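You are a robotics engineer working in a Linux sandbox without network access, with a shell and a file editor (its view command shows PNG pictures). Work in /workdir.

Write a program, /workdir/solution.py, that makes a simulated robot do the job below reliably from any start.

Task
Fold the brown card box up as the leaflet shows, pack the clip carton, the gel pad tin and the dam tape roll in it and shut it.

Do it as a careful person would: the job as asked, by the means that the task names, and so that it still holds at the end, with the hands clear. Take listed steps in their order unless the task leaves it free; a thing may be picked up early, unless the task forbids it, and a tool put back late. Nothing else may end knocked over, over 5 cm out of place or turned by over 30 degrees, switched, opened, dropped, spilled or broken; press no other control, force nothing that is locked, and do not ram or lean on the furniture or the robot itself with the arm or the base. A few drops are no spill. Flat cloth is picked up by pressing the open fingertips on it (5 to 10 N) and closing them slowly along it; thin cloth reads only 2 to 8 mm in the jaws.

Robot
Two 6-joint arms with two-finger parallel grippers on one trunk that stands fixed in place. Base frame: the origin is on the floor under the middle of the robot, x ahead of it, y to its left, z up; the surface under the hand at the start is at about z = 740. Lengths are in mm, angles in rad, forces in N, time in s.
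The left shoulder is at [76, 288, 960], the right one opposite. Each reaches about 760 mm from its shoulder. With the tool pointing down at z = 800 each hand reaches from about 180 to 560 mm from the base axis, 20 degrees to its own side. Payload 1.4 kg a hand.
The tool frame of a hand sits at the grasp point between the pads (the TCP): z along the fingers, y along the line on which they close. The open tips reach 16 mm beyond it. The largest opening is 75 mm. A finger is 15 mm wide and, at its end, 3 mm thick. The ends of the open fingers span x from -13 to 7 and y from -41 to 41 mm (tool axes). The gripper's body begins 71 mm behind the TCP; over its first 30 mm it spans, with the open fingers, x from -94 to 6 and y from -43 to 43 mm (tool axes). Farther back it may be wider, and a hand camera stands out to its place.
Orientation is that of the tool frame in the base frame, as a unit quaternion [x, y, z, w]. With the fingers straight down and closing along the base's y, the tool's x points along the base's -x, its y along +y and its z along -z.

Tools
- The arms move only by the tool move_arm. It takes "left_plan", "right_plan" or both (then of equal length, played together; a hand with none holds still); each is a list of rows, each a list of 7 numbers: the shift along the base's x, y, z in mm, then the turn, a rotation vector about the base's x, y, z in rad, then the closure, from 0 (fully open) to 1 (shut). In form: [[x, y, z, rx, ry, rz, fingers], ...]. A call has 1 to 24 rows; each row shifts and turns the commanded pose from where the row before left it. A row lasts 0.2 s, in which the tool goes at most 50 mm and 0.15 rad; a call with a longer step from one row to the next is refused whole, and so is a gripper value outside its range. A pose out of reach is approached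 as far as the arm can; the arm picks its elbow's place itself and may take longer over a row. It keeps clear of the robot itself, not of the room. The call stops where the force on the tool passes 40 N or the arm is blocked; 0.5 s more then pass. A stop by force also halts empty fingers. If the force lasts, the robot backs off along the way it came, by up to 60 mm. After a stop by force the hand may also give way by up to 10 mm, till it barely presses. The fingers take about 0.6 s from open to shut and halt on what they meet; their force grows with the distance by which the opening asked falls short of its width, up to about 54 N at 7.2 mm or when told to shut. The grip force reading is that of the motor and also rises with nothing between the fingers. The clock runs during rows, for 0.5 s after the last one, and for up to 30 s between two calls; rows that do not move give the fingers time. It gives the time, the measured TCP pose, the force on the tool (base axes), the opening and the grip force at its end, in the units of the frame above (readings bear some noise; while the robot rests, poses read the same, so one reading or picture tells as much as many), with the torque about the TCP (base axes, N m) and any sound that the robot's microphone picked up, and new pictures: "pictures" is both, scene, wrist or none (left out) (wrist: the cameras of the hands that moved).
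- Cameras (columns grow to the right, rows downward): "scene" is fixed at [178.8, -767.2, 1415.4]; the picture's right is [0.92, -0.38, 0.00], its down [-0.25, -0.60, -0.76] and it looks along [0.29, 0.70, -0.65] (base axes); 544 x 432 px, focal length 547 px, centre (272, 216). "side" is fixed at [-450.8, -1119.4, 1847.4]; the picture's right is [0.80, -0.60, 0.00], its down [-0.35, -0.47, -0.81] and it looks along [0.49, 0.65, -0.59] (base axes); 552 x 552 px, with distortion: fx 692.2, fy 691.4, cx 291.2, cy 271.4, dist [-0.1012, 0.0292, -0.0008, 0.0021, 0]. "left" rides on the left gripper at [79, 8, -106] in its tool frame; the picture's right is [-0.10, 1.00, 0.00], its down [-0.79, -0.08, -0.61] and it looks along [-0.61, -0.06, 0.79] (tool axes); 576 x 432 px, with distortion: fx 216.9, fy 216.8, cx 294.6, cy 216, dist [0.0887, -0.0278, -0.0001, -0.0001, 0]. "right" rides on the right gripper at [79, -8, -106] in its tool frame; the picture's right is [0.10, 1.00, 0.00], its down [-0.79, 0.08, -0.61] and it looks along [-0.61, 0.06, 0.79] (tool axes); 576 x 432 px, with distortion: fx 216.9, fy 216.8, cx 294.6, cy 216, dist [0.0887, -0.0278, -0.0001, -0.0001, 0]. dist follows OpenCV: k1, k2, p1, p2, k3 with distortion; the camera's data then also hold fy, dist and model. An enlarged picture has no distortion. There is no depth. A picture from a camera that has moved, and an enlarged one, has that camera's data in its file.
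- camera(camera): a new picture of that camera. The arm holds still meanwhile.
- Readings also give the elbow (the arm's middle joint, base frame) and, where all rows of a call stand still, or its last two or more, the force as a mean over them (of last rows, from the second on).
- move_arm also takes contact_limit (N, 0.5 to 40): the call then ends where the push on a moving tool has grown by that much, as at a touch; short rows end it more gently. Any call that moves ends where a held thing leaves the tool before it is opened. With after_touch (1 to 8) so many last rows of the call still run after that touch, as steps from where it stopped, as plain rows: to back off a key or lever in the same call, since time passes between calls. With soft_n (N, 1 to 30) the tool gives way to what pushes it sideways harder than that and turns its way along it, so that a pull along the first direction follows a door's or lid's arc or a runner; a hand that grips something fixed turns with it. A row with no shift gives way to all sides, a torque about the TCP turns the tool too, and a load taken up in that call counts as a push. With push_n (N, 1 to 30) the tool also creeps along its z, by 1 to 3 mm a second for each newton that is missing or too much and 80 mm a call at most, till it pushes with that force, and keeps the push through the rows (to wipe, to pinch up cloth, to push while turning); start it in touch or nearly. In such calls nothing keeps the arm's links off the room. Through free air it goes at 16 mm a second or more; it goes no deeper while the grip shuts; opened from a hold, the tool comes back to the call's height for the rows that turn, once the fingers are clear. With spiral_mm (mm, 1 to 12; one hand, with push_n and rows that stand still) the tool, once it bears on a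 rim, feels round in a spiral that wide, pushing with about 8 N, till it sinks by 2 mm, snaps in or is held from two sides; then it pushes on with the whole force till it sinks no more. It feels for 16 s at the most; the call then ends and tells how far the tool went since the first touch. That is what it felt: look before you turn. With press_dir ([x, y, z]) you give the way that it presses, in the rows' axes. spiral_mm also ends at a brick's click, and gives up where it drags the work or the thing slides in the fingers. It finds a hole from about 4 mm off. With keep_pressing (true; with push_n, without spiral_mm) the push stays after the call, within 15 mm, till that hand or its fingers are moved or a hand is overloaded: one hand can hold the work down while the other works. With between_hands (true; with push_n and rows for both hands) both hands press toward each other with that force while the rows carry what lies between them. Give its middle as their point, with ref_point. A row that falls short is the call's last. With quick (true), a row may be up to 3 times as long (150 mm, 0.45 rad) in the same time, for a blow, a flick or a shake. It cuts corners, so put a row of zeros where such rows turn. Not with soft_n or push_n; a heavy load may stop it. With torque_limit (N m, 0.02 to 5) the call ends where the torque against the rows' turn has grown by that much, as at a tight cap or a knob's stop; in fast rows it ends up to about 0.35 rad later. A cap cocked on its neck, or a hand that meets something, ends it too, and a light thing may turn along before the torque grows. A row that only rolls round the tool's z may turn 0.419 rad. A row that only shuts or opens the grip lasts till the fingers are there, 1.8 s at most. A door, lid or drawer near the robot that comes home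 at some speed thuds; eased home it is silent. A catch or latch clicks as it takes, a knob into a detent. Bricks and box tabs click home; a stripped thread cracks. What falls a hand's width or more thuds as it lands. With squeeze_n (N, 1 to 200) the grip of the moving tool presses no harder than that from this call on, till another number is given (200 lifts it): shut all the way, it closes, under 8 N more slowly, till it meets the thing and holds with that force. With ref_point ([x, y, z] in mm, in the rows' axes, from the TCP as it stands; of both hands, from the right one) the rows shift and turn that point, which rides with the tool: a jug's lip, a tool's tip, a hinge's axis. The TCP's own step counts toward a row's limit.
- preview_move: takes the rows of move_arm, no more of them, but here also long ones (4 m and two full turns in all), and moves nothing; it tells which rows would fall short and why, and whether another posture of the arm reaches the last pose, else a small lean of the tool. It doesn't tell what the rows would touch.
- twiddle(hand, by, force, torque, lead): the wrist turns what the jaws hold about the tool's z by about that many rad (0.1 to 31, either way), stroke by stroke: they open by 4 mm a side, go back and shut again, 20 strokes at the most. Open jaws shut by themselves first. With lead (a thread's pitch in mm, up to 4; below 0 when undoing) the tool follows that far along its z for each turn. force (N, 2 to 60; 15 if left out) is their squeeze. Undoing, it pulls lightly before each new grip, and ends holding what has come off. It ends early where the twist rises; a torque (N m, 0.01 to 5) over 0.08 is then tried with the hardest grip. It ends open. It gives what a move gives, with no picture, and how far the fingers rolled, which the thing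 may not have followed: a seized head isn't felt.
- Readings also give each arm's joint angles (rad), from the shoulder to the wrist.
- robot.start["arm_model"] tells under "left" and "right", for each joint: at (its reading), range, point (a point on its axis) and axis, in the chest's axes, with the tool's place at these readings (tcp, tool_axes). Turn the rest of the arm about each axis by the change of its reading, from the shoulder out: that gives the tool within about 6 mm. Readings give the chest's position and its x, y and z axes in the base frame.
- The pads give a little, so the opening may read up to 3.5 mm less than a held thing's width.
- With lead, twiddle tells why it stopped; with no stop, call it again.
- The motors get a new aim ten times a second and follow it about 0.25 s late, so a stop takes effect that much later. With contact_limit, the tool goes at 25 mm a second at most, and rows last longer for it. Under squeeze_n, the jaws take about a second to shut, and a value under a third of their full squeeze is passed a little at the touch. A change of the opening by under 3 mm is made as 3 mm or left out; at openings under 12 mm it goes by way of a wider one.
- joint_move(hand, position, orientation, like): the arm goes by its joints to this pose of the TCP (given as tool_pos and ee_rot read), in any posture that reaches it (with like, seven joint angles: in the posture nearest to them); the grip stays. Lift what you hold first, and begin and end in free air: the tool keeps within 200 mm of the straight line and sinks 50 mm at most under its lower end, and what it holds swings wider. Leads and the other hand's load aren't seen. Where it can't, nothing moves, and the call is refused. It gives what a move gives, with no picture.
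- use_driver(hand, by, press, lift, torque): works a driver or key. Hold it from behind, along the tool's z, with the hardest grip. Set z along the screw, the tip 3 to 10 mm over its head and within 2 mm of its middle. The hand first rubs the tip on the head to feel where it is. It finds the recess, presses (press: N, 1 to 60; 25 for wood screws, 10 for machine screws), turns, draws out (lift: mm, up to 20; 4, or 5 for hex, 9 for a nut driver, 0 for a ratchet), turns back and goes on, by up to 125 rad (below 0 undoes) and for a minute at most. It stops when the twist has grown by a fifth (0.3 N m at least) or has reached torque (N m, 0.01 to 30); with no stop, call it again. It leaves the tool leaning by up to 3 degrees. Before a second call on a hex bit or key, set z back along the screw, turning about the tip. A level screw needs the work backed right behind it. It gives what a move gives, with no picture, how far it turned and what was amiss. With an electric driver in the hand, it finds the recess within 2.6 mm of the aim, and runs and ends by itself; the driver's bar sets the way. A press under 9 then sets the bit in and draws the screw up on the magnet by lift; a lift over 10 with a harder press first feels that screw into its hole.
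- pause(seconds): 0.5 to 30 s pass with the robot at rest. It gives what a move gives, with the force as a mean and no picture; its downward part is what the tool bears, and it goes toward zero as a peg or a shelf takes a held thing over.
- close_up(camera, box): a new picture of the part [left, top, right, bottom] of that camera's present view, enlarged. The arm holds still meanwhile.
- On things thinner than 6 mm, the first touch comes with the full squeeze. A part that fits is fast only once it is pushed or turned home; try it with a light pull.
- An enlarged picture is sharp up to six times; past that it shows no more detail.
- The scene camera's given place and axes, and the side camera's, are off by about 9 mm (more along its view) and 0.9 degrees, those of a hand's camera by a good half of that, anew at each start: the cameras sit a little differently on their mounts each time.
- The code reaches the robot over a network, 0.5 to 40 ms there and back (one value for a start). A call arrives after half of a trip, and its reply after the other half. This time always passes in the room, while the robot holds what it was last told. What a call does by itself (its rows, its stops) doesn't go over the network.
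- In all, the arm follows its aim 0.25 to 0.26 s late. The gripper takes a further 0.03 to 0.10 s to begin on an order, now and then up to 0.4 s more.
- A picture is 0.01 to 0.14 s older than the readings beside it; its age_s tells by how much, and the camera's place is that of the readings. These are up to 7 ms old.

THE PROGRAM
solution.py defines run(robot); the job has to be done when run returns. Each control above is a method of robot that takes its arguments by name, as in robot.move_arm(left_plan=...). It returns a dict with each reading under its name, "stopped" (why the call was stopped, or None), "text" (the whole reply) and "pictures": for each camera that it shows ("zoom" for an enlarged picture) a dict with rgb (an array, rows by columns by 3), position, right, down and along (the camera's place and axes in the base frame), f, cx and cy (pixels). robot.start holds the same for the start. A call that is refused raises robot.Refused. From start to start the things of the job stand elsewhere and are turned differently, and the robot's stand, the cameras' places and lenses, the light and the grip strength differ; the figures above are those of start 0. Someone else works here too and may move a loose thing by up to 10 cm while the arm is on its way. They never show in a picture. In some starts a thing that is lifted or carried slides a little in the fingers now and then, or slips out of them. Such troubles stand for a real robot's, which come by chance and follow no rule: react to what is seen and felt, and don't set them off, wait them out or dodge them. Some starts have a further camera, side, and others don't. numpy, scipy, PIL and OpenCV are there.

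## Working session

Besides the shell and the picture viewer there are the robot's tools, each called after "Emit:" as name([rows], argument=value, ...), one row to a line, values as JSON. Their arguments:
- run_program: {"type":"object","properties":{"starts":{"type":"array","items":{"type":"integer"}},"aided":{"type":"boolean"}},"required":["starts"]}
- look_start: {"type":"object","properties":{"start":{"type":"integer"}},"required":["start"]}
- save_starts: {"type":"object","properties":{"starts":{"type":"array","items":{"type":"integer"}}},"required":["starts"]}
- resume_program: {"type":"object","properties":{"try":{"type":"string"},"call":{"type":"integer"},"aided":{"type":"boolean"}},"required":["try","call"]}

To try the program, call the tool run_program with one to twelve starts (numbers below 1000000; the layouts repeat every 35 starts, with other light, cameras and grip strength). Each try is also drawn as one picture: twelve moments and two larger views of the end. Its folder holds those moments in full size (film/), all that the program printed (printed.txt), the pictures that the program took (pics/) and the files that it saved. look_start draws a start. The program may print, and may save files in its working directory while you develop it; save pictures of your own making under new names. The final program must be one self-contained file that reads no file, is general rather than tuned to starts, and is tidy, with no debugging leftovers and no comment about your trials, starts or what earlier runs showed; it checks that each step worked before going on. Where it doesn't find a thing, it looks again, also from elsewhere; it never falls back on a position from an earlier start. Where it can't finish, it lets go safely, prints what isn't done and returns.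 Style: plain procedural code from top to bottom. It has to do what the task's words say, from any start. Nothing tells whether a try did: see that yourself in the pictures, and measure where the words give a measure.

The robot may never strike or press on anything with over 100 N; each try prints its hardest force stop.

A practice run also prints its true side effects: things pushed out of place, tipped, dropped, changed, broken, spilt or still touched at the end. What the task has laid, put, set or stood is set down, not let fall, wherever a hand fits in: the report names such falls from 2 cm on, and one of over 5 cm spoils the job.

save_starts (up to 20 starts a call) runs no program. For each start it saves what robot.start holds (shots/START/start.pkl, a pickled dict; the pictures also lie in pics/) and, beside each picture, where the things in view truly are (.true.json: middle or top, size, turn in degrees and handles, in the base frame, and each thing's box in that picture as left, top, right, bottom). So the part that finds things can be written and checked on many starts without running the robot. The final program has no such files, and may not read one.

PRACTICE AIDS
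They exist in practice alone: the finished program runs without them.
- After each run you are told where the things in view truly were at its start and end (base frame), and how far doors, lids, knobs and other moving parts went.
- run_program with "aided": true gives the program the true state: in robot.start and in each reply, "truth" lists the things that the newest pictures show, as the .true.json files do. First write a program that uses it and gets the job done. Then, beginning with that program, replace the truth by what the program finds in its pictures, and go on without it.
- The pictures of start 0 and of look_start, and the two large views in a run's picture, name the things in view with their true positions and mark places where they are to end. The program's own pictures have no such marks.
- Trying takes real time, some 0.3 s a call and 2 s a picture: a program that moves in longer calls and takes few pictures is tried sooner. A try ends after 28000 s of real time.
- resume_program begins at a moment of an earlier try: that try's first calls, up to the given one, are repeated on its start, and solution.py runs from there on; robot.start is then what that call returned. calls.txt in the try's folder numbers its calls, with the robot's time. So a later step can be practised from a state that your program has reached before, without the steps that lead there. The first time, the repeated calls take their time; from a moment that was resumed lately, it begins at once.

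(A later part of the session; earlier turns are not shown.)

```bash
cd /workdir && cat q2.py q3.py
```

```text
# ---------------------------------------------------------------- the model of the box

def mirrored(outline):
    return [(-x, y) for x, y in outline[::-1]]


def whole(half):
    return half + mirrored(half)


def blank_panels():
    """Each panel's parent, a point and the axis of its crease, and its outline when flat (x right, y to the lid)."""
    panels = {
        'base': (None, None, None, whole([(86.5, -69), (86.5, 69)])),
        'front wall': ('base', (0, -69), (-1, 0), whole([(88, -118), (88, -69)])),
        'wall top': ('front wall', (0, -118), (-1, 0), whole([(84.3, -125), (84.3, -118)])),
        'inner wall': ('wall top', (0, -125), (-1, 0),
                       whole([(31, -172.2), (31, -175.2), (65, -175.2), (65, -172.2), (81, -172.2), (81, -125)])),
        'back wall': ('base', (0, 69), (1, 0), whole([(86.7, 69), (86.7, 118.3)])),
        'lid': ('back wall', (0, 118.3), (1, 0), whole([(82, 118.3), (82, 246.2)])),
        'lid flap': ('lid', (0, 246.2), (1, 0), whole([(77, 246.2), (65.5, 288)]))}
    side = [(86.5, -66.8), (136, -66.8), (136, 66.8), (86.5, 66.8)]
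    front_ear = [(90, -65.6), (90, -125.5), (124.5, -125.5), (134, -105.5), (134, -65.6)]
    back_ear = [(90, 65.7), (134, 65.7), (134, 102.5), (124.5, 123), (90, 123)]
    wing = [(82, 125.5), (89, 127), (99, 133), (108, 144), (117, 159), (123.5, 170.5), (123.5, 225), (82, 240.9)]
    for s, name, laid in ((1, 'right', list), (-1, 'left', mirrored)):
        panels[name + ' side'] = ('base', (86.5 * s, 0), (0, -s), laid(side))
        panels[name + ' front ear'] = (name + ' side', (0, -65.6), (-1, 0), laid(front_ear))
        panels[name + ' back ear'] = (name + ' side', (0, 65.7), (1, 0), laid(back_ear))
        panels[name + ' lid wing'] = ('lid', (82 * s, 0), (0, -s), laid(wing))
    return panels


def encloses(outline, x, y):
    outline = np.asarray(outline, float)
    inside = np.zeros(np.shape(x), bool)
    for (x0, y0), (x1, y1) in zip(outline, np.roll(outline, -1, 0)):
        if y0 != y1:
            inside ^= ((y0 > y) != (y1 > y)) & (x < x0 + (y - y0) * (x1 - x0) / (y1 - y0))
    return inside


def edge_points():
    """Points along the panels' edges, then the slots': panel, place, outward direction, and whether on a crease."""
    slot = [(29.3, -65.2), (29.3, -60.3), (66, -60.3), (66, -65.2)]
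    rows = []
    for i, outline in [*enumerate(p[3] for p in PANELS.values()), (0, slot), (0, mirrored(slot))]:
        outline = np.array(outline, float)
        for a, b in zip(outline, np.roll(outline, -1, 0)):
            count, along = int(np.linalg.norm(b - a) / 4), unit(b - a)
            rows += [[i, *(a + (b - a) * (k + 0.5) / count), along[1], -along[0]] for k in range(count)]
    rows = np.array(rows)
    beyond = (rows[:, 1:3] + 0.4 * rows[:, 3:5]).T
    crease = np.any([encloses(p[3], *beyond) & (rows[:, 0] != i) for i, p in enumerate(PANELS.values())], 0)
    return rows[:, 0].astype(int), rows[:, 1:3], rows[:, 3:5], crease


def label_map():
    """The panel at each millimetre of the flat blank, or -1."""
    x, y = np.meshgrid(np.arange(-150, 151), np.arange(-190, 301), indexing='ij')
    return sum((i + 1) * encloses(panel[3], x + 0.01, y + 0.01) for i, panel in enumerate(PANELS.values())) - 1


PANELS = blank_panels()
INDEX = {name: i for i, name in enumerate(PANELS)}
EDGE_PANEL, EDGE_PLACE, EDGE_OUT, EDGE_CREASE = edge_points()
OUTLINES = np.flatnonzero(EDGE_PANEL == len(PANELS) - 1).max() + 1  # so many edge points come before the slots'
LABELS = label_map()
HALF = 1.3  # of the card's thickness


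def flat_box(x, y, yaw):
    """A state of the box: its base's pose and an angle for each panel. The base's own angle is its backward tilt."""
    return dict(p=vec(x, y, TABLE + 1.5), R=about(UP, yaw), angles=np.zeros(len(PANELS)))


def place_of_box(box):
    return vec(*box['p'][:2], heading(box['R'][:, 0]))


def panel_frames(box):
    """For each panel the turn and the shift that take its flat coordinates to the base frame."""
    tilt, crease = about([-1, 0, 0], box['angles'][0]), vec(0, 69, 0)
    turns, shifts = [box['R'] @ tilt], [box['p'] + box['R'] @ (crease - tilt @ crease)]
    for degrees, (parent, point, axis, _) in list(zip(box['angles'], PANELS.values()))[1:]:
        R, t = turns[INDEX[parent]], shifts[INDEX[parent]]
        bend, point = about([*axis, 0], degrees), vec(*point, 0)
        turns.append(R @ bend)
        shifts.append(t + R @ (point - bend @ point))
    return np.array(turns), np.array(shifts)


def changed(box, **angles):
    """A state of the box with other angles for some panels."""
    new = dict(box, angles=box['angles'].copy())
    for name, degrees in angles.items():
        new['angles'][INDEX[name.replace('_', ' ')]] = degrees
    return new


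def angle(name):
    return S['box']['angles'][INDEX[name]]


def pose_on(box, name, point, R):
    """Where a point and axes of the flat blank lie on their panel."""
    turn, shift = (part[INDEX[name]] for part in panel_frames(box))
    return shift + turn @ point, turn @ R


def outline_points(box):
    """Points along all the panels' edges, as they are folded."""
    turns, shifts = panel_frames(box)
    return shifts[EDGE_PANEL] + np.einsum('nij,nj->ni', turns[EDGE_PANEL, :, :2], EDGE_PLACE)


# ---------------------------------------------------------------- cameras

def project(cam, points):
    d = (np.asarray(points, float) - cam['position']) @ cam['axes']
    depth = np.maximum(d[..., 2], 1e-3)
    x, y = np.clip(d[..., 0] / depth, -1.9, 1.9), np.clip(d[..., 1] / depth, -1.9, 1.9)
    k1, k2, p1, p2, k3 = cam['dist']
    r2 = np.minimum(x * x + y * y, cam['r2'])
    scale = 1 + k1 * r2 + k2 * r2 ** 2 + k3 * r2 ** 3
    x, y = x * scale + 2 * p1 * x * y + p2 * (r2 + 2 * x * x), y * scale + p1 * (r2 + 2 * y * y) + 2 * p2 * x * y
    return np.stack([x, y], -1) * cam['focal'] + cam['centre']


def camera_of(picture):
    axes = Rotation.from_matrix(np.column_stack([picture['right'], picture['down'], picture['along']])).as_matrix()
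    height, width = picture['rgb'].shape[:2]
    return dict(rgb=picture['rgb'], position=np.array(picture['position'], float), axes=axes, size=vec(width, height),
                focal=vec(picture['f'], picture.get('fy') or picture['f']), centre=vec(picture['cx'], picture['cy']),
                dist=np.zeros(5) if picture.get('dist') is None else picture['dist'],
                r2=1.1 * (width ** 2 + height ** 2) / (2 * picture['f']) ** 2)


def nudged(cam, change):
    return dict(cam, position=cam['position'] + change[:3], axes=rot(change[3:6]) @ cam['axes'])


def hand_view(hand, picture):
    """A hand camera's picture with the camera in the tool's axes, and the joints' readings."""
    cam, (p, R) = camera_of(picture), read_pose(hand)
    return dict(cam, position=R.T @ (cam['position'] - p), axes=R.T @ cam['axes'], hand=hand, joints=read_joints(hand))


def in_base(view, cal=None):
    """The camera of a hand's view, placed in the base frame by the calibration."""
    cal = S['cal'][view['hand']] if cal is None else cal
    cam, (p, R) = nudged(view, cal[11:]), true_pose(view['hand'], view['joints'], cal)
    return dict(cam, position=p + R @ cam['position'], axes=R @ cam['axes'])


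def pick(image, pixels, order=1):
    return map_coordinates(image, [pixels[..., 1] - 0.5, pixels[..., 0] - 0.5], order=order, mode='nearest')


def in_picture(cam, pixels, border=4):
    return ((pixels > border) & (pixels < cam['size'] - border)).all(-1)


def brownness(rgb):
    """Red over blue: high on card, low on the table and the robot, whatever the shade."""
    rgb = cv2.GaussianBlur(rgb.astype(np.float32), (0, 0), 0.8) + 12
    return np.log(rgb[..., 0] / rgb[..., 2])


def card_mask(rgb):
    """+1 on card, -1 on bright things of other colours, 0 on dark ones."""
    brown, bright = brownness(rgb), cv2.blur(rgb.max(2), (3, 3)) > 70
    level = cv2.threshold(np.uint8(np.clip(brown[bright], -0.2, 0.8) * 200 + 40), 0, 255, cv2.THRESH_OTSU)[0]
    return np.where(brown > level / 200 - 0.2, 1, -1).astype(np.float32) * bright


def top_view(cam, image, z, step):
    """An image of the camera laid onto the plane at height z, rows along x and columns along y, and what is in view."""
    x, y = np.meshgrid(np.arange(0, 950, step), np.arange(-700, 700, step), indexing='ij')
    pixels = project(cam, np.stack([x, y, np.full(x.shape, z)], -1))
    uv = np.float32(pixels - 0.5)
    return cv2.remap(image, uv[..., 0], uv[..., 1], cv2.INTER_LINEAR), in_picture(cam, pixels, 1)


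def peaks(strength, offsets, nearness):
    """For each row of edge strengths, the offset of its best peak, and the strengths before, on and after that."""
    k = np.clip((strength * np.exp(-0.5 * (offsets / nearness) ** 2)).argmax(1), 1, len(offsets) - 2)
    a, b, c = (strength[np.arange(len(k)), k + i] for i in (-1, 0, 1))
    return offsets[k] + np.clip(0.25 * (a - c) / np.minimum(a - 2 * b + c, -1e-6), -0.5, 0.5), a, b, c


def search_box(cam, box):
    """The box, found by its outline anywhere on the table, and how well that matches (up to 1)."""
    step, half, eye = 4, 85, cam['position']
    image, seen = top_view(cam, card_mask(cam['rgb']), TABLE + 3, step)
    image = np.pad(image * seen, half)
    best = (-1,)
    for yaw in range(-180, 180, 3):
        shape = np.zeros((2 * half + 1,) * 2, np.uint8)
        for turn, shift, panel in zip(*panel_frames(dict(box, R=about(UP, yaw))), PANELS.values()):
            rays = shift + np.array(panel[3]) @ turn[:, :2].T - eye
            corners = (eye + rays * (TABLE + 3 - eye[2]) / rays[:, 2:] - box['p']) / step + half
            cv2.fillPoly(shape, [np.int32(corners[:, 1::-1] * 16)], 1, shift=4)
        template = np.float32(2.0 * shape - cv2.dilate(shape, np.ones((11, 11))))
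        score = cv2.matchTemplate(image, template, cv2.TM_CCORR) / np.abs(template).sum()
        i, j = np.unravel_index(score.argmax(), score.shape)
        best = max(best, (score[i, j], i * step, j * step - 700, yaw))
    return dict(flat_box(*best[1:]), angles=box['angles']), best[0]


def flat_edges(box):
    """The cut edges on the upper face of the flat blank: points and outward directions."""
    cut = ~EDGE_CREASE
    return (np.c_[EDGE_PLACE[cut], np.full(cut.sum(), 1.5)] @ box['R'].T + box['p'],
            np.c_[EDGE_OUT[cut], np.zeros(cut.sum())] @ box['R'].T)


def align_roughly(cam, box, reach):
    """Turn the camera, by up to `reach` degrees, so that the flat blank's outline has card inside and none outside."""
    points, out = flat_edges(box)
    mask = cv2.GaussianBlur(card_mask(cam['rgb']), (0, 0), 1.5)
    pairs = np.stack([points - 6 * out, points + 6 * out])[:, ::3]
    best, turn = -1e9, np.zeros(3)
    for span in (reach, reach / 3):
        centre = turn
        for step in np.stack(np.meshgrid(*[np.linspace(-span, span, n) for n in (11, 11, 5)]), -1).reshape(-1, 3):
            pixels = project(nudged(cam, np.r_[0, 0, 0, cam['axes'] @ np.radians(centre + step)]), pairs)
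            values = pick(mask, pixels, 0) * in_picture(cam, pixels).all(0)
            if (values[0] - values[1]).sum() > best:
                best, turn = (values[0] - values[1]).sum(), centre + step
    return nudged(cam, np.r_[0, 0, 0, cam['axes'] @ np.radians(turn)])


def align(cam, box, reaches=(14, 8, 5, 3, 3)):
    """Move the camera so that the flat blank's outline lies on the picture's edges. Also tells how many points fit."""
    def misfits(change):
        off = project(nudged(cam, change), points[ok]) - found[ok]
        return np.r_[(off * normal[ok]).sum(1), change / ([30] * 3 + [0.1] * 3)]

    points, out = flat_edges(box)
    rgb = cam['rgb'].astype(np.float32)
    card = cv2.GaussianBlur(rgb[..., 0] - rgb[..., 2], (0, 0), 0.7)
    robot = cv2.dilate(cv2.morphologyEx(np.uint8(rgb.max(2) < 70), cv2.MORPH_OPEN, np.ones((5, 5))), np.ones((7, 7)))
    change, fitting = np.zeros(6), 0
    for reach in reaches:
        now = nudged(cam, change)
        pixels = project(now, points)
        along = project(now, points + np.cross(UP, out)) - pixels
        normal = along[:, ::-1] * [-1, 1] / (np.linalg.norm(along, axis=1)[:, None] + 1e-9)
        offsets = np.arange(-reach - 1, reach + 1.1, 0.5)
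        line = pixels[:, None] + normal[:, None] * offsets[:, None]
        profile = pick(card, line)
        drop = (profile[:, :-4] - profile[:, 4:]) * (1 - pick(robot, line[:, 2:-2], 0))
        offset, before, peak, after = peaks(drop, offsets[2:-2], reach)
        found = pixels + normal * offset[:, None]
        ok = in_picture(cam, pixels) & (peak > 12) & (before > 0) & (after > 0)
        if ok.sum() < 30:
            return cam, 0
        fit = least_squares(misfits, change, loss='cauchy', f_scale=reach / 6, x_scale=[1] * 3 + [0.005] * 3,
                            max_nfev=15)
        change, fitting = fit.x, int((np.abs(fit.fun[:-6]) < 0.7).sum())
    return nudged(cam, change), fitting


# ---------------------------------------------------------------- calibration

# An arm's calibration: its joints' zeros (6), its foot's shift (3) and tilt (2), its camera's shift (3) and turn (3).
CAL_SPREAD = np.r_[[0.008] * 3, [0.04] * 3, [4] * 3, [0.006] * 2, [6] * 3, [0.006] * 3]
TIP_MARKS = np.array([[5.5, -38.65, 14.5], [5.5, 38.65, 14.5]])  # the open fingers' corners that their camera sees


def find_tips(view):
    """The pixels of the two open fingers' ends, or None against a dark ground."""
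    grey, found = view['rgb'].astype(np.float32).mean(2), []
    for mark in TIP_MARKS:
        pixel = project(view, mark)
        along, corner = unit(pixel - project(view, mark * [0, 1.04, 0] - [0, 0, 10])), np.int32(pixel) - 32
        patch = grey[corner[1]:corner[1] + 84, corner[0]:corner[0] + 64]
        patch = cv2.resize(patch, None, fx=4, fy=4, interpolation=cv2.INTER_CUBIC)
        dark = np.percentile(patch, 4)
        labels = cv2.connectedComponents(np.uint8(patch < dark + 30))[1]
        if not labels[-1].any():
            return None
        points = np.argwhere(labels == np.bincount(labels[-1][labels[-1] > 0]).argmax())[:, ::-1]
        x, y = points[(points @ along).argmax()]
        if y < 24 or not 20 <= x < patch.shape[1] - 20:
            return None
        light = np.percentile(patch[y - 24:y + 12, x - 20:x + 20], 65)
        labels = cv2.connectedComponents(np.uint8(patch < (dark + light) / 2 + 3))[1]
        if light < dark + 55 or not labels[y, x]:
            return None
        points = np.argwhere(labels == labels[y, x])[:, ::-1]
        far = points @ along
        end = points[far > far.max() - 12].mean(0)
        found.append((end + along * (far.max() - end @ along) + 0.5) / 4 + corner)
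    return np.array(found)


def calibration_errors(values):
    """Misfits of both arms' calibration and the blank's places to all that the hand cameras have seen."""
    cal, spots = dict(zip(HANDS, values[:34].reshape(2, 17))), values[34:].reshape(-1, 3)
    errors = [cal[h] / CAL_SPREAD for h in HANDS] + [(spots - S['spots']).ravel() / 1000]
    for view, spot, position, axes in S['views']:
        cam, box = in_base(view, cal[view['hand']]), flat_box(*spots[spot])
        ahead = cam['position'] + 150 * cam['axes'][:, 2]
        errors.append((ahead - box['p'] - box['R'] @ (position + 150 * axes[:, 2])) / 0.7)
        errors.append(cv2.Rodrigues(cam['axes'] @ (box['R'] @ axes).T)[0].ravel() / 0.0025)
    for h in HANDS:
        if S['tips'][h]:
            seen = np.median(S['tips'][h], 0)
            errors.append((project(nudged(S['lens'][h], cal[h][11:]), TIP_MARKS) - seen).ravel() / 0.3)
    return np.concatenate(errors)


def recalibrate():
    """Fit both arms' calibration and the blank's places to all views, with less weight on those that disagree."""
    values = np.r_[S['cal']['left'], S['cal']['right'], np.ravel(S['spots'])]
    steps = np.r_[CAL_SPREAD, CAL_SPREAD, np.ones(len(values) - 34)] / 100
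    errors = calibration_errors(values)
    slopes = np.column_stack([calibration_errors(values + step) - errors for step in np.diag(steps)])
    weights = np.ones(len(errors))
    for _ in range(4):
        values = values - steps * np.linalg.lstsq(slopes * weights[:, None], errors * weights, rcond=None)[0]
        errors = calibration_errors(values)
        weights = (1 + (errors / 3) ** 2) ** -0.5
    for h, cal in zip(HANDS, values[:34].reshape(2, 17)):
        arm = S['arm'][h]
        q, S['cal'][h] = joints_for(h, arm['p'], arm['R']), cal
        arm['p'], arm['R'] = true_pose(h, q)
    S['spots'] = list(values[34:].reshape(-1, 3))
    S['box'] = flat_box(*S['spots'][-1])


def learn_from(hand, picture, rough):
    """Fit the flat blank in a hand's picture, and improve the calibration by it. Tells whether the blank fitted."""
    view, box = hand_view(hand, picture), S['box']
    tips = find_tips(view) if S['arm'][hand]['grip'] == 0 else None
    if tips is not None:
        S['tips'][hand].append(tips)
    cam, fitting = align(align_roughly(in_base(view), box, rough), box)
    if fitting < 110:
        return False
    position, axes = box['R'].T @ (cam['position'] - box['p']), box['R'].T @ cam['axes']
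    S['views'].append((dict(view, rgb=None), len(S['spots']) - 1, position, axes))
    recalibrate()
    return True


def viewing_poses(hand, count):
    """Poses of the fingertips from which the hand's camera sees much of the blank, the joints as unlike as can be."""
    s, points = SIDE[hand], flat_edges(S['box'])[0][::4]
    lens, poses = S['lens'][hand], []
    grid = np.meshgrid([310, 390, 470], [-60, 40, 140, 240], [815, 870], [-10, 20, 45], [-25, 5], [-65, -20, 25, 70])
    for x, y, z, lean, pitch, roll in np.stack(grid, -1).reshape(-1, 6):
        R = about([-s, 0, 0], lean) @ about([0, 1, 0], pitch) @ about(UP, roll * s) @ DOWN
        p = vec(x, y * s, z) - R @ TIP
        if margin(hand, p, R) > 0.2 and min((p + R @ [100, 0, -120])[0], (p + R @ [-44, 0, -200])[0]) > 220:
            pixels = project(dict(lens, position=p + R @ lens['position'], axes=R @ lens['axes']), points)
            clear = in_picture(lens, pixels, 10) & (pixels[:, 1] < 190 + 0.6 * np.abs(pixels[:, 0] - 290))
            poses.append((clear.mean(), p + R @ TIP, R, joints_for(hand, p, R)))
    poses = sorted(poses, key=lambda pose: -pose[0])[:max(40, len(poses) // 3)]
    chosen = poses[:1]
    while len(chosen) < count:
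        chosen.append(max(poses, key=lambda pose: min(np.linalg.norm(pose[3] - c[3]) for c in chosen)))
    return [pose[1:3] for pose in chosen]


# ---------------------------------------------------------------- room for the hands

# Balls that cover a hand, from its fingertips to its wrist: middle in the tool's axes, and radius.
BALLS = np.array([[0, 0, 5, 12], [-12, 0, -25, 22], [-30, 0, -52, 33], [-44, 0, -125, 64], [85, 0, -115, 22],
                  [-44, 0, -175, 44]], float)
# Places for the left fingertips from which the table is searched; the right ones stand opposite.
POSTS = (280, 380, 900), (400, 280, 950), (370, 130, 950), (380, 490, 950)


def balls(p, R):
    """The middles of the balls that cover a hand with its TCP at p."""
    return p + BALLS[:, :3] @ R.T


def gap_between(a, b):
    """The gap between two hands, given by their balls."""
    distances = np.linalg.norm(a[..., :, None, :] - b[..., None, :, :], axis=-1)
    return (distances - BALLS[:, 3:] - BALLS[:, 3]).min((-1, -2))


def ease(hand, p, R):
    """Above 0 where a pose of the TCP is in reach and clear of the robot's body, 1 where it is well so."""
    return min(margin(hand, p, R) / 0.3, ((balls(p, R)[:, 0] - BALLS[:, 3]).min() - 150) / 40, 1.0)


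def clearance(p, R, opening, points):
    """About how far the nearest of some points is from the fingers, the body and the camera of a hand."""
    x, y, z = ((points - p) @ R).T
    y, up = np.abs(y), 16 - z
    inside, outside = opening / 2 - y, y - opening / 2 - 3 - 0.22 * up
    finger = np.max([x - 6, (-6 - 0.6 * up - x) * 0.86, -up, up - 87, inside, outside], 0)
    body = np.max([x - 8, -100 - x, y - 46, 78 - up, up - 220], 0)
    camera = np.max([x - 102, -x, y - 22, np.abs(up - 128) - 24], 0)
    return min(finger.min(), body.min(), camera.min())


def tool(bulge=0, out=0, across=0):
    """Tool axes: fingers down, their slanted edges towards the heading `bulge`, the wrist leant along x and along y."""
    return about([0, 1, 0], out) @ about([-1, 0, 0], across) @ about(UP, bulge) @ DOWN


def closure(opening):
    return 1 - opening / 75


def eased(hand, tip, R):
    """A pose of the fingertips, with the fingers tipped away from the shoulder as far as the arm needs to take it."""
    axis = unit(np.cross(tip - foot(hand), UP))
    for degrees in range(0, 45, 3):
        turn = about(axis, degrees) @ R
        if margin(hand, tip - turn @ TIP, turn) > 0.04:
            return tip, turn
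    return tip, R


def between(hand, first, last, parts):
    """Poses of the fingertips on the straight line between two, turned as the joints can follow."""
    a, b = (joints_for(hand, p - R @ TIP, R) for p, R in (first, last))
    if a is None or b is None:
        raise Trouble(f'the {hand} hand does not reach {np.round(last[0])}')
    return [(first[0] + (last[0] - first[0]) * u, true_pose(hand, a + (b - a) * u)[1]) for u in parts]


def travel(ways, **options):
    """Take hands to their first way points over the top of the box, then along the rest."""
    points, legs = outline_points(S['box']), {}
    for h, path in ways.items():
        first, *rest = path if isinstance(path, list) else [path]
        arm = S['arm'][h]
        here, there = arm['p'] + arm['R'] @ TIP, first['p'] + first['R'] @ (TIP - first['at'])
        aside = np.linalg.norm(points[:, None, :2] - np.linspace(here, there, 12)[:, :2], axis=2).min(1)
        top = max((points[:, 2] - np.maximum(aside - 90, 0)).max() + 35, TABLE + 80)
        here[2], there[2] = max(here[2], top), max(there[2], top)
        start, end = eased(h, here, arm['R']), eased(h, there, first['R'])
        poses = [eased(h, *pose) for pose in between(h, start, end, (0.25, 0.5, 0.75))] + [end]
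        legs[h] = [way(*start, force=np.zeros(3), at=TIP), *(way(*pose, first['grip']) for pose in poses), first, *rest]
    move(legs, **options)


def parked(hand, post=POSTS[0]):
    """The way point of an open hand at a post."""
    return way(np.multiply(post, [1, SIDE[hand], 1]), DOWN, 0, np.zeros(3), TIP)


def lift_off(hand):
    move({hand: [way(force=np.zeros(3)), way(place_of(hand) + 90 * UP, at=TIP)]})


def let_go(hand, opening=34, back=60):
    """Open the fingers and draw them back along themselves."""
    arm = S['arm'][hand]
    away = way(arm['p'] - back * arm['R'][:, 2], at=np.zeros(3))
    move({hand: [way(force=np.zeros(3)), way(grip=closure(opening), seconds=0.8), away]}, squeeze_n=200)
    S['busy'].discard(hand)


def back_off():
    """After a mishap: both hands stop pressing, let go, draw back, and get their commands in step again."""
    S['busy'].clear()
    for h in HANDS:
        p, R = read_pose(h)
        slack = np.clip(p - S['arm'][h]['sent'][0], -28, 28)
        grip = closure(min(read_width(h) + 24, 75))
        away = (UP - R[:, 2]) * np.clip((TABLE + 200 - p[2]) / 8, 0, 9)
        steps = [(slack, S['arm'][h]['grip'])] + [(np.zeros(3), grip)] * 5 + [(away, grip)] * 5
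        rows = [[*map(float, shift), 0.0, 0.0, 0.0, fingers] for shift, fingers in steps]
        act('move_arm', **{h + '_plan': rows}, squeeze_n=200)
        S['arm'][h]['grip'] = grip
        resync(h)
```

```bash
cd /workdir && cat q4.py q7.py q8.py
```

```text
# ---------------------------------------------------------------- looking

def looking(hand):
    """The way point from which a hand's camera looks down aslant at the box, from the hand's own side."""
    s, middle = SIDE[hand], outline_points(S['box']).mean(0)
    place = [np.clip(middle[0] - 40, 330, 420), np.clip(middle[1], -80, 80) + 250 * s, 900]
    return way(place, tool(80 * s, -10, 57 * s), 0, np.zeros(3), TIP)


def enlarged(cam, points):
    """A close-up of the part of the scene camera's view that holds these points."""
    pixels = project(cam, points)
    low, high = np.clip(pixels.min(0) - 12, 0, cam['size']), np.clip(pixels.max(0) + 12, 0, cam['size'])
    half = cam['size'] * np.clip(((high - low) / cam['size']).max(), 0.18, 1) / 2
    middle = np.clip((low + high) / 2, half, cam['size'] - half)
    part = [int(v) for v in (*(middle - half), *(middle + half))]
    return call('close_up', camera='scene', box=part)['pictures']['zoom']


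def scene_camera(picture):
    return nudged(camera_of(picture), S['scene'])


def learn_scene():
    """Find by how much the scene camera is off, from the flat blank's outline in its latest picture."""
    picture = S['reply']['pictures']['scene']
    given, cam = camera_of(picture), scene_camera(picture)
    cam = align(align_roughly(cam, S['box'], 2.5), S['box'], (6, 4, 3, 2, 2))[0]
    close = camera_of(enlarged(cam, outline_points(S['box'])))
    cam = align(dict(close, position=cam['position'], axes=cam['axes']), S['box'], (6, 4, 3, 3))[0]
    S['scene'] = np.r_[cam['position'] - given['position'], rotvec(cam['axes'] @ given['axes'].T)]


def look(ways, pictures):
    """Take the hands to their way points. Gives the cameras with their pictures, the scene's first."""
    travel(ways, hold=3, pictures=pictures)
    pictures = S['reply']['pictures']
    scene = [scene_camera(pictures['scene'])] if 'scene' in pictures else []
    return scene + [in_base(hand_view(h, pictures[h])) for h in HANDS if h in pictures]


def look_from(post):
    return look({h: parked(h, post) for h in HANDS}, 'both')


def find_blank():
    """Find the flat blank from afar, from one post after the other until it shows."""
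    for post in POSTS:
        S['cams'] = look_from(post)
        for cam in S['cams']:
            box, match = search_box(cam, S['box'])
            if match > 0.65:
                return box
    raise Trouble('the flat box is not to be seen')


def table_edge(cams):
    """The x of the table's front edge: the line across at which darker ground gives way to the table's own shade."""
    step, middle, votes = 4, np.s_[:, 65:285], 0
    for cam in cams:
        light, seen = top_view(cam, np.log(cam['rgb'].mean(2, dtype=np.float32) + 5), TABLE, step)
        light, seen, card = light[middle], seen[middle], top_view(cam, card_mask(cam['rgb']), TABLE, step)[0][middle]
        bare = seen & (cv2.erode(-card, np.ones((3, 3))) > 0.9)
        table = bare & (np.abs(light - np.median(light[85:140][bare[85:140]])) < 0.25)
        votes += ((light[3:93] - light[:90] > 0.12) & table[3:93] & table[9:99] & ~table[:90] & seen[:90]).sum(1)
    return (np.convolve(votes, np.ones(3), 'same').argmax() + 2) * step


def calibrate():
    """Learn from the flat blank where the fingers and all cameras truly are. It has to lie still meanwhile."""
    box = find_blank()
    for _ in range(3):
        S.update(box=box, views=[], spots=[place_of_box(box)])
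        good = dict.fromkeys(HANDS, 0)
        for h in HANDS:
            for p, R in viewing_poses(h, 10):
                travel({h: way(p, R, at=TIP)}, hold=3, pictures='wrist')
                good[h] += learn_from(h, S['reply']['pictures'][h], 10 if good[h] < 2 else 4)
                if good[h] == 6:
                    break
            travel({h: parked(h)})
        before, box = box, find_blank()
        shifted = np.linalg.norm(outline_points(box) - outline_points(before), axis=1).max()
        if min(good.values()) >= 3 and shifted < 25:
            learn_scene()
            S['cams'][0] = scene_camera(S['reply']['pictures']['scene'])
            S['edge'] = table_edge(S['cams'])
            return
    raise Trouble('the hands could not be calibrated on the flat box')


def recheck_calibration():
    """Improve the calibration from the poses in which the hands will look, with the flat blank at its working place."""
    S['spots'].append(place_of_box(S['box']))
    travel({h: looking(h) for h in HANDS}, hold=3, pictures='both')
    pictures = S['reply']['pictures']
    for h in HANDS:
        learn_from(h, pictures[h], 3)
    for h in HANDS:
        for p, R in viewing_poses(h, 2):
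            travel({OTHER[h]: parked(OTHER[h]), h: way(p, R, 0, at=TIP)}, hold=3)
            learn_from(h, call('camera', camera=h)['pictures'][h], 3)
    travel({h: parked(h) for h in HANDS}, pictures='scene')
    learn_scene()


# ---------------------------------------------------------------- seeing the box

def card_along(frames, eye, points):
    """For each panel, how far behind each point the line of sight meets it (infinite where it doesn't)."""
    turns, shifts = frames
    start, rays = np.einsum('pji,pj->pi', turns, eye - shifts)[:, None], (points - eye) @ turns
    share = -start[..., 2] / (rays[..., 2] + 1e-9)
    x, y = (np.clip(start[..., i] + share * rays[..., i] + low + 0.5, 0, LABELS.shape[i] - 1).astype(int)
            for i, low in enumerate((150, 190)))
    hit = (LABELS[x, y] == np.arange(len(turns))[:, None]) & (share > 0)
    return np.where(hit, (share - 1) * np.linalg.norm(points - eye, axis=1), np.inf)


def prepared(cam):
    """A camera with the images that the box is fitted to, and its pixels per mm at the box."""
    rgb = cam['rgb'].astype(np.float32)
    scale = np.mean(cam['focal']) / np.linalg.norm(S['box']['p'] - cam['position'])
    black = np.uint8((rgb.max(2) < 70) & (brownness(cam['rgb']) < 0.2))
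    robot = cv2.morphologyEx(black, cv2.MORPH_OPEN, np.ones((5, 5)))
    return dict(cam, scale=scale, mask=card_mask(cam['rgb']), free=1 - cv2.dilate(robot, np.ones((5, 5))),
                card=cv2.GaussianBlur(rgb[..., 0] - rgb[..., 2], (0, 0), 0.7) / 14,
                shade=cv2.GaussianBlur(np.log(rgb[..., 0] + 10), (0, 0), max(0.7, scale)) / 0.12)


def contours(cam, frames):
    """The edge points that a camera sees: panels, flat places, pixels, outward normals, and which are outline."""
    turns, shifts = (part[EDGE_PANEL] for part in frames)
    points = shifts + np.einsum('nij,nj->ni', turns[..., :2], EDGE_PLACE)
    out = np.einsum('nij,nj->ni', turns[..., :2], EDGE_OUT)
    along = np.cross(turns[..., 2], out)
    aside = np.cross(along, points - cam['position'])
    aside *= (np.sign((aside * out).sum(1)) / np.linalg.norm(aside, axis=1))[:, None]
    face = HALF * np.sign((aside * turns[..., 2]).sum(1))
    points = points + face[:, None] * turns[..., 2]
    before, behind = (card_along(frames, cam['position'], points + step * aside) for step in (-0.5, 3))
    before[EDGE_PANEL, np.arange(len(points))] = np.inf
    pixels, behind = project(cam, points), behind.min(0)
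    seen = (before.min(0) > -3) & (behind > 8) & in_picture(cam, pixels)
    seen[seen] = pick(cam['free'], pixels[seen], 0) > 0
    tangent, outward = (project(cam, (points + step)[seen]) - pixels[seen] for step in (along, aside))
    normal = tangent[:, ::-1] * [-1, 1]
    normal *= (np.sign((normal * outward).sum(1)) / (np.linalg.norm(normal, axis=1) + 1e-9))[:, None]
    return EDGE_PANEL[seen], np.c_[EDGE_PLACE, face][seen], pixels[seen], normal, np.isinf(behind[seen])


def edge_strength(cam, pixels, normal, outline, offsets):
    """How much the picture looks like a card's edge at offsets along the normals; about 1 for a faint one."""
    line = pixels[:, None] + normal[:, None] * offsets[:, None]
    step = normal[:, None] * max(1, 1.2 * cam['scale'])
    card, shade = (pick(cam[key], line - step) - pick(cam[key], line + step) for key in ('card', 'shade'))
    return np.where(outline[:, None], card, np.abs(shade))


def likeness(cams, box):
    """How well a state of the box agrees with the pictures, by the area that it covers and by its edges."""
    frames, points, total = panel_frames(box), outline_points(box)[:OUTLINES], 0
    for cam in cams:
        pixels, shape = project(cam, points), np.zeros(cam['mask'].shape, np.uint8)
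        for i in range(len(PANELS)):
            cv2.fillPoly(shape, [np.int32((pixels[EDGE_PANEL[:OUTLINES] == i] - 0.5) * 16)], 1, shift=4)
        strength = edge_strength(cam, *contours(cam, frames)[2:], cam['scale'] * vec(-1.5, 0, 1.5)).max(1)
        total += cv2.sumElems(cam['mask'] * shape)[0] / cam['scale'] ** 2 / 40 + (np.clip(strength, 0, 1.5) - 0.7).sum()
    return total


def refine(cams, box, loose, reaches):
    """Fit the box's place and its loose angles to the edges within reach of its own.

    Each picture may also slip a little, as its camera is not known exactly. Gives the box, and the share of its
    outline that the pictures bear out."""
    def state(v):
        angles = box['angles'].copy()
        angles[index] = v[3:3 + len(index)]
        return dict(flat_box(*v[:3]), angles=angles)

    def slips(v):
        return v[3 + len(index):].reshape(-1, 2)

    def misfits(v):
        (turns, shifts), parts = panel_frames(state(v)), []
        for (cam, panel, place, found, normal), slip in zip(matches, slips(v)):
            pixels = project(cam, shifts[panel] + np.einsum('nij,nj->ni', turns[panel], place))
            parts.append((((pixels - found) / cam['scale'] + slip) * normal).sum(1))
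        return np.concatenate(parts + [(v - prior) / spread])

    index = [INDEX[name] for name in loose]
    values = prior = np.r_[place_of_box(box), box['angles'][index], np.zeros(2 * len(cams))]
    spread = np.r_[50, 50, 20, list(loose.values()), np.full(2 * len(cams), 0.3)]
    for reach in reaches:
        matches, outlines, count = [], [], 0
        for cam, slip in zip(cams, slips(values)):
            panel, place, pixels, normal, outline = contours(cam, panel_frames(state(values)))
            pixels = pixels + slip * cam['scale']
            offsets = np.arange(-reach * cam['scale'] - 1, reach * cam['scale'] + 1.1, 0.5)
            strength = edge_strength(cam, pixels, normal, outline, offsets)
            offset, _, peak, _ = peaks(strength, offsets, reach * cam['scale'])
            found, ok = pixels + normal * offset[:, None], (peak > 0.6) & (outline | (reach < 7))
            matches.append((cam, panel[ok], place[ok], found[ok], normal[ok]))
            outlines.append(outline[ok])
            count += outline.sum()
        outline, errors = np.concatenate(outlines), misfits(values)
        slopes = np.column_stack([misfits(values + step) - errors for step in np.eye(len(values)) / 100]) * 100
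        change = np.zeros(len(values))
        for _ in range(5):
            left = (errors + slopes @ change)[:len(outline)]
            weights = np.r_[np.where(outline, 0.5, 0.25) / np.hypot(1, left / (reach / 4)), np.ones(len(values))]
            change = -np.linalg.lstsq(slopes * weights[:, None], errors * weights, rcond=None)[0]
        values = values + change
    return state(values), (outline & (np.abs(left) < 1.8)).sum() / (count + 20)


def outcomes(box, step, name):
    """The states that a step may have left, and how freely each angle may differ from them."""
    if step in (roll_front, press_tabs) and not S['locked']:
        curls = (0, 0), (10, 2), (57, 2), (15, 45), (33, 72), (56, 62)
        states = [(wall, top, inner) for wall in (0, 15, 33, 50, 70) for top, inner in curls] + [(90, 82, 98)]
        loose = {'front wall': 5, 'wall top': 0.3, 'inner wall': 0.5, 'left side': 1, 'right side': 1}
        return [changed(box, front_wall=a, wall_top=b, inner_wall=c) for a, b, c in states], loose
    if step is shut_lid:
        states = [(wall, lid, flap) for wall in (26, 38, 51) for lid in (0, 18, 36, 54) for flap in (35, 52, 69)]
        states += [(wall, lid, flap) for wall in (65, 77, 88) for lid in (54, 72, 84, 92) for flap in (10, 50, 88)]
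        loose = {'back wall': 3, 'lid': 5, 'lid flap': 3}
        return [changed(box, back_wall=a, lid=b, lid_flap=c) for a, b, c in states], loose
    if step is raise_back:
        states = [(wall, tilt) for wall in range(0, 60, 10) for tilt in (0, wall)]
        return [changed(box, back_wall=a, base=b) for a, b in states], {'back wall': 5}
    if step in (pry_up, push_over, fold_ear, fold_wing, fold_flap):
        loose = {name: 5, PANELS[name][0]: 1.5} if step is fold_ear else {name: 5}
        return [changed(box, **{name: degrees}) for degrees in range(0, 115, 8)], loose
    return [], {}


def swaying(box):
    """The angles that change unasked once the lid is raised: it sways, and the tray may rock onto the back wall."""
    return {name: 3 for name in ('base', 'back wall') if box['angles'][INDEX[name]] > 20}


def fit_box(cams, expected, step, name):
    """The state of the box that the pictures show after a step, and the share of its outline that they bear out."""
    box = refine(cams, expected, swaying(expected), (16, 10, 6, 4))[0]
    box = max(expected, box, key=lambda guess: likeness(cams, guess))
    guesses, loose = outcomes(box, step, name)
    if swaying(box):
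        guesses += [changed(box, base=tilt) for tilt in (0, box['angles'][INDEX['back wall']])]
    guesses = [box] + sorted(guesses, key=lambda guess: -likeness(cams, guess))[:2]
    fits = [refine(cams, guess, swaying(guess) | loose, (8, 5, 3, 3)) for guess in guesses]
    return max(fits, key=lambda fit: likeness(cams, fit[0]))


def climb(cams, box, step, name):
    """Shift, turn and bend a box that has been pushed about, in ever smaller steps, towards what the pictures show."""
    def state(v):
        return dict(flat_box(*v[:3]), angles=v[3:])

    guesses, loose = outcomes(box, step, name)
    values = np.r_[place_of_box(box), max([box] + guesses, key=lambda guess: likeness(cams, guess))['angles']]
    free = [0, 1, 2] + [3 + INDEX[panel] for panel in loose if loose[panel] > 2]
    for size in (16, 16, 8, 8, 8, 4, 4, 2):
        for change in np.diag(np.r_[2, 2, np.ones(len(values) - 2)])[free]:
            values = max((values + k * size * change for k in (0, -1, 1)), key=lambda v: likeness(cams, state(v)))
    return state(values)


def observe(step, name):
    """Look at the box after a step. Where it isn't as expected, search nearby, then all over, also from elsewhere."""
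    expected = S['box']
    for post in POSTS[:3]:
        hands = look({h: looking(h) for h in HANDS if h not in S['busy']}, 'wrist')
        S['cams'] = [scene_camera(enlarged(scene_camera(S['lens']['scene']), outline_points(S['box']))), *hands]
        cams = [prepared(cam) for cam in S['cams']]
        box, share = fit_box(cams, S['box'], step, name)
        if share < 0.65:
            nearby = fit_box(cams, climb(cams, expected, step, name), step, name)
            box, share = max((box, share), nearby, key=lambda fit: fit[1])
        if share > 0.45:
            S['box'] = box
            return
        if S['busy']:
            back_off()
        S['box'] = search_box(look_from(post)[0], expected)[0]
    S['box'] = expected
    raise Trouble('the box is not to be made out')



# ---------------------------------------------------------------- seeing the things

def thing_mask(name, cam):
    """1 where a picture has the thing's colour: the carton is yellow, or pale where it glares, the tin blue, the tape black."""
    smooth = cv2.GaussianBlur(cam['rgb'].astype(np.float32), (0, 0), 0.6)
    (red, green, blue), top = np.moveaxis(smooth, 2, 0), smooth.max(2)
    if name == 'clip carton':
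        yellow = np.uint8(np.minimum(red, green) - blue - 1.2 * np.abs(red - green) > 0.17 * (top + 15))
        gain = smooth / np.median(smooth[top > np.percentile(top, 40)], 0)
        glare = (green > 235) | (gain[..., 1] > 1.1) & (gain[..., 0] - gain[..., 2] > 0.12) & (green > 0.83 * red)
        patches = cv2.connectedComponents(np.uint8(glare) & ~yellow)[1]
        areas = np.bincount(patches.ravel()) * ((cam['position'][2] - TABLE - 21) / cam['focal'][0]) ** 2
        glare &= (areas[patches] < 5000) & np.isin(patches, patches[cv2.dilate(yellow, np.ones((7, 7))) > 0])
        return np.float32(cv2.morphologyEx(yellow | glare, cv2.MORPH_CLOSE, np.ones((3, 3))))
    if name == 'gel pad tin':
        return np.float32(blue - red > 0.28 * (top + 15))
    return np.float32((top < 0.5 * np.percentile(top, 70)) & (np.abs(brownness(cam['rgb'])) < 0.25))


def search_thing(name, cam, mask):
    """The best match (up to 1) for a thing on the table in one picture, and its spot."""
    (length, width, height), step, half = SIZES[name], 2, 26
    image, seen = top_view(cam, mask, TABLE + height * (1 if name == 'dam tape roll' else 0.5), step)
    image, best = np.pad(image * seen, half), (-1, None)
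    x, y = np.meshgrid(*[np.arange(-half, half + 1) * step] * 2, indexing='ij')
    for turn in [0] if is_round(name) else range(0, 180, 15):
        u, v = about(UP, -turn)[:2, :2] @ [x.ravel(), y.ravel()]
        beyond = (np.hypot(u, v) - width / 2 if is_round(name) else np.maximum(np.abs(u) - length / 2, np.abs(v) - width / 2)).reshape(x.shape)
        parts = [(beyond < -2, 1), ((beyond > 5) & (beyond < 14), -1)]
        if name == 'dam tape roll':
            parts = [((beyond < -2) & (beyond > -11), 1), ((beyond > 4) & (beyond < 14), -0.8), ((beyond < -13) & (beyond > -18), -0.6)]
        score = cv2.matchTemplate(image, np.float32(sum(weight * part / part.sum() for part, weight in parts)), cv2.TM_CCORR)
        score[:int(S['edge'] / step)], score[350:], score[:, :65], score[:, -65:] = -1, -1, -1, -1
        i, j = np.unravel_index(score.argmax(), score.shape)
        best = max(best, (score[i, j], vec(i * step, j * step - 700, TABLE, turn)), key=lambda option: option[0])
    return best


def fit_thing(name, cam, mask, spot):
    """Shift and turn a thing until its outline in the picture holds as much of its colour as can be. Gives that share, and its spot."""
    def outline(spot):
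        hull = cv2.convexHull(np.int32((project(cam, thing_points(name, spot)) - low) * 64 - 8))
        return cv2.fillConvexPoly(np.zeros(patch.shape, np.uint8), hull, 1, shift=4)

    pixels = project(cam, thing_points(name, spot))
    low, high = (np.int32(np.clip(corner, 0, cam['size'])) for corner in (pixels.min(0) - 30, pixels.max(0) + 30))
    patch = cv2.resize(mask[low[1]:high[1], low[0]:high[0]], None, fx=4, fy=4)
    for size in (4, 4, 2, 2, 1, 1, 0.5):
        for step in [[1, 0, 0, 0], [0, 1, 0, 0]] + [[0, 0, 0, 2]] * (not is_round(name)):
            spot = max((spot + np.multiply(step, size * k) for k in (0, -1, 1)), key=lambda spot: ((patch - 0.5) * outline(spot)).sum())
    return (patch * outline(spot)).sum() / max(outline(spot).sum(), 1) * in_picture(cam, pixels, 0).mean(), spot


def spot_thing(name, cam):
    """How surely (up to 1) a picture shows a thing, and its spot. A view from above counts for more than one from the side."""
    mask = thing_mask(name, cam)
    match, spot = search_thing(name, cam, mask)
    if match < 0.3:
        return 0, spot
    spot[2] += 3 * within(PANELS['base'][3], *((spot[:3] - S['box']['p']) @ S['box']['R'])[:2])
    share, spot = fit_thing(name, cam, mask, spot)
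    return min(match + 0.15, share + (0.15 if name == 'dam tape roll' else 0)) - 0.3 * (1 - unit(cam['position'] - spot[:3])[2]), spot


def find_things(*names):
    """Find things in the latest pictures. For those that don't show well, look again from one post after the other."""
    best = dict.fromkeys(names, (0, None))
    for post in (None, *POSTS):
        if post:
            S['cams'] = look_from(post)
        for name in names:
            if best[name][0] < SURE:
                best[name] = max(best[name], *(spot_thing(name, cam) for cam in S['cams']), key=lambda option: option[0])
        if all(match >= SURE for match, _ in best.values()):
            break
    for name, (match, spot) in best.items():
        if match < 0.5:
            raise Trouble(f'the {name} is not to be seen')
        S['things'][name] = spot


SURE = 0.72
```

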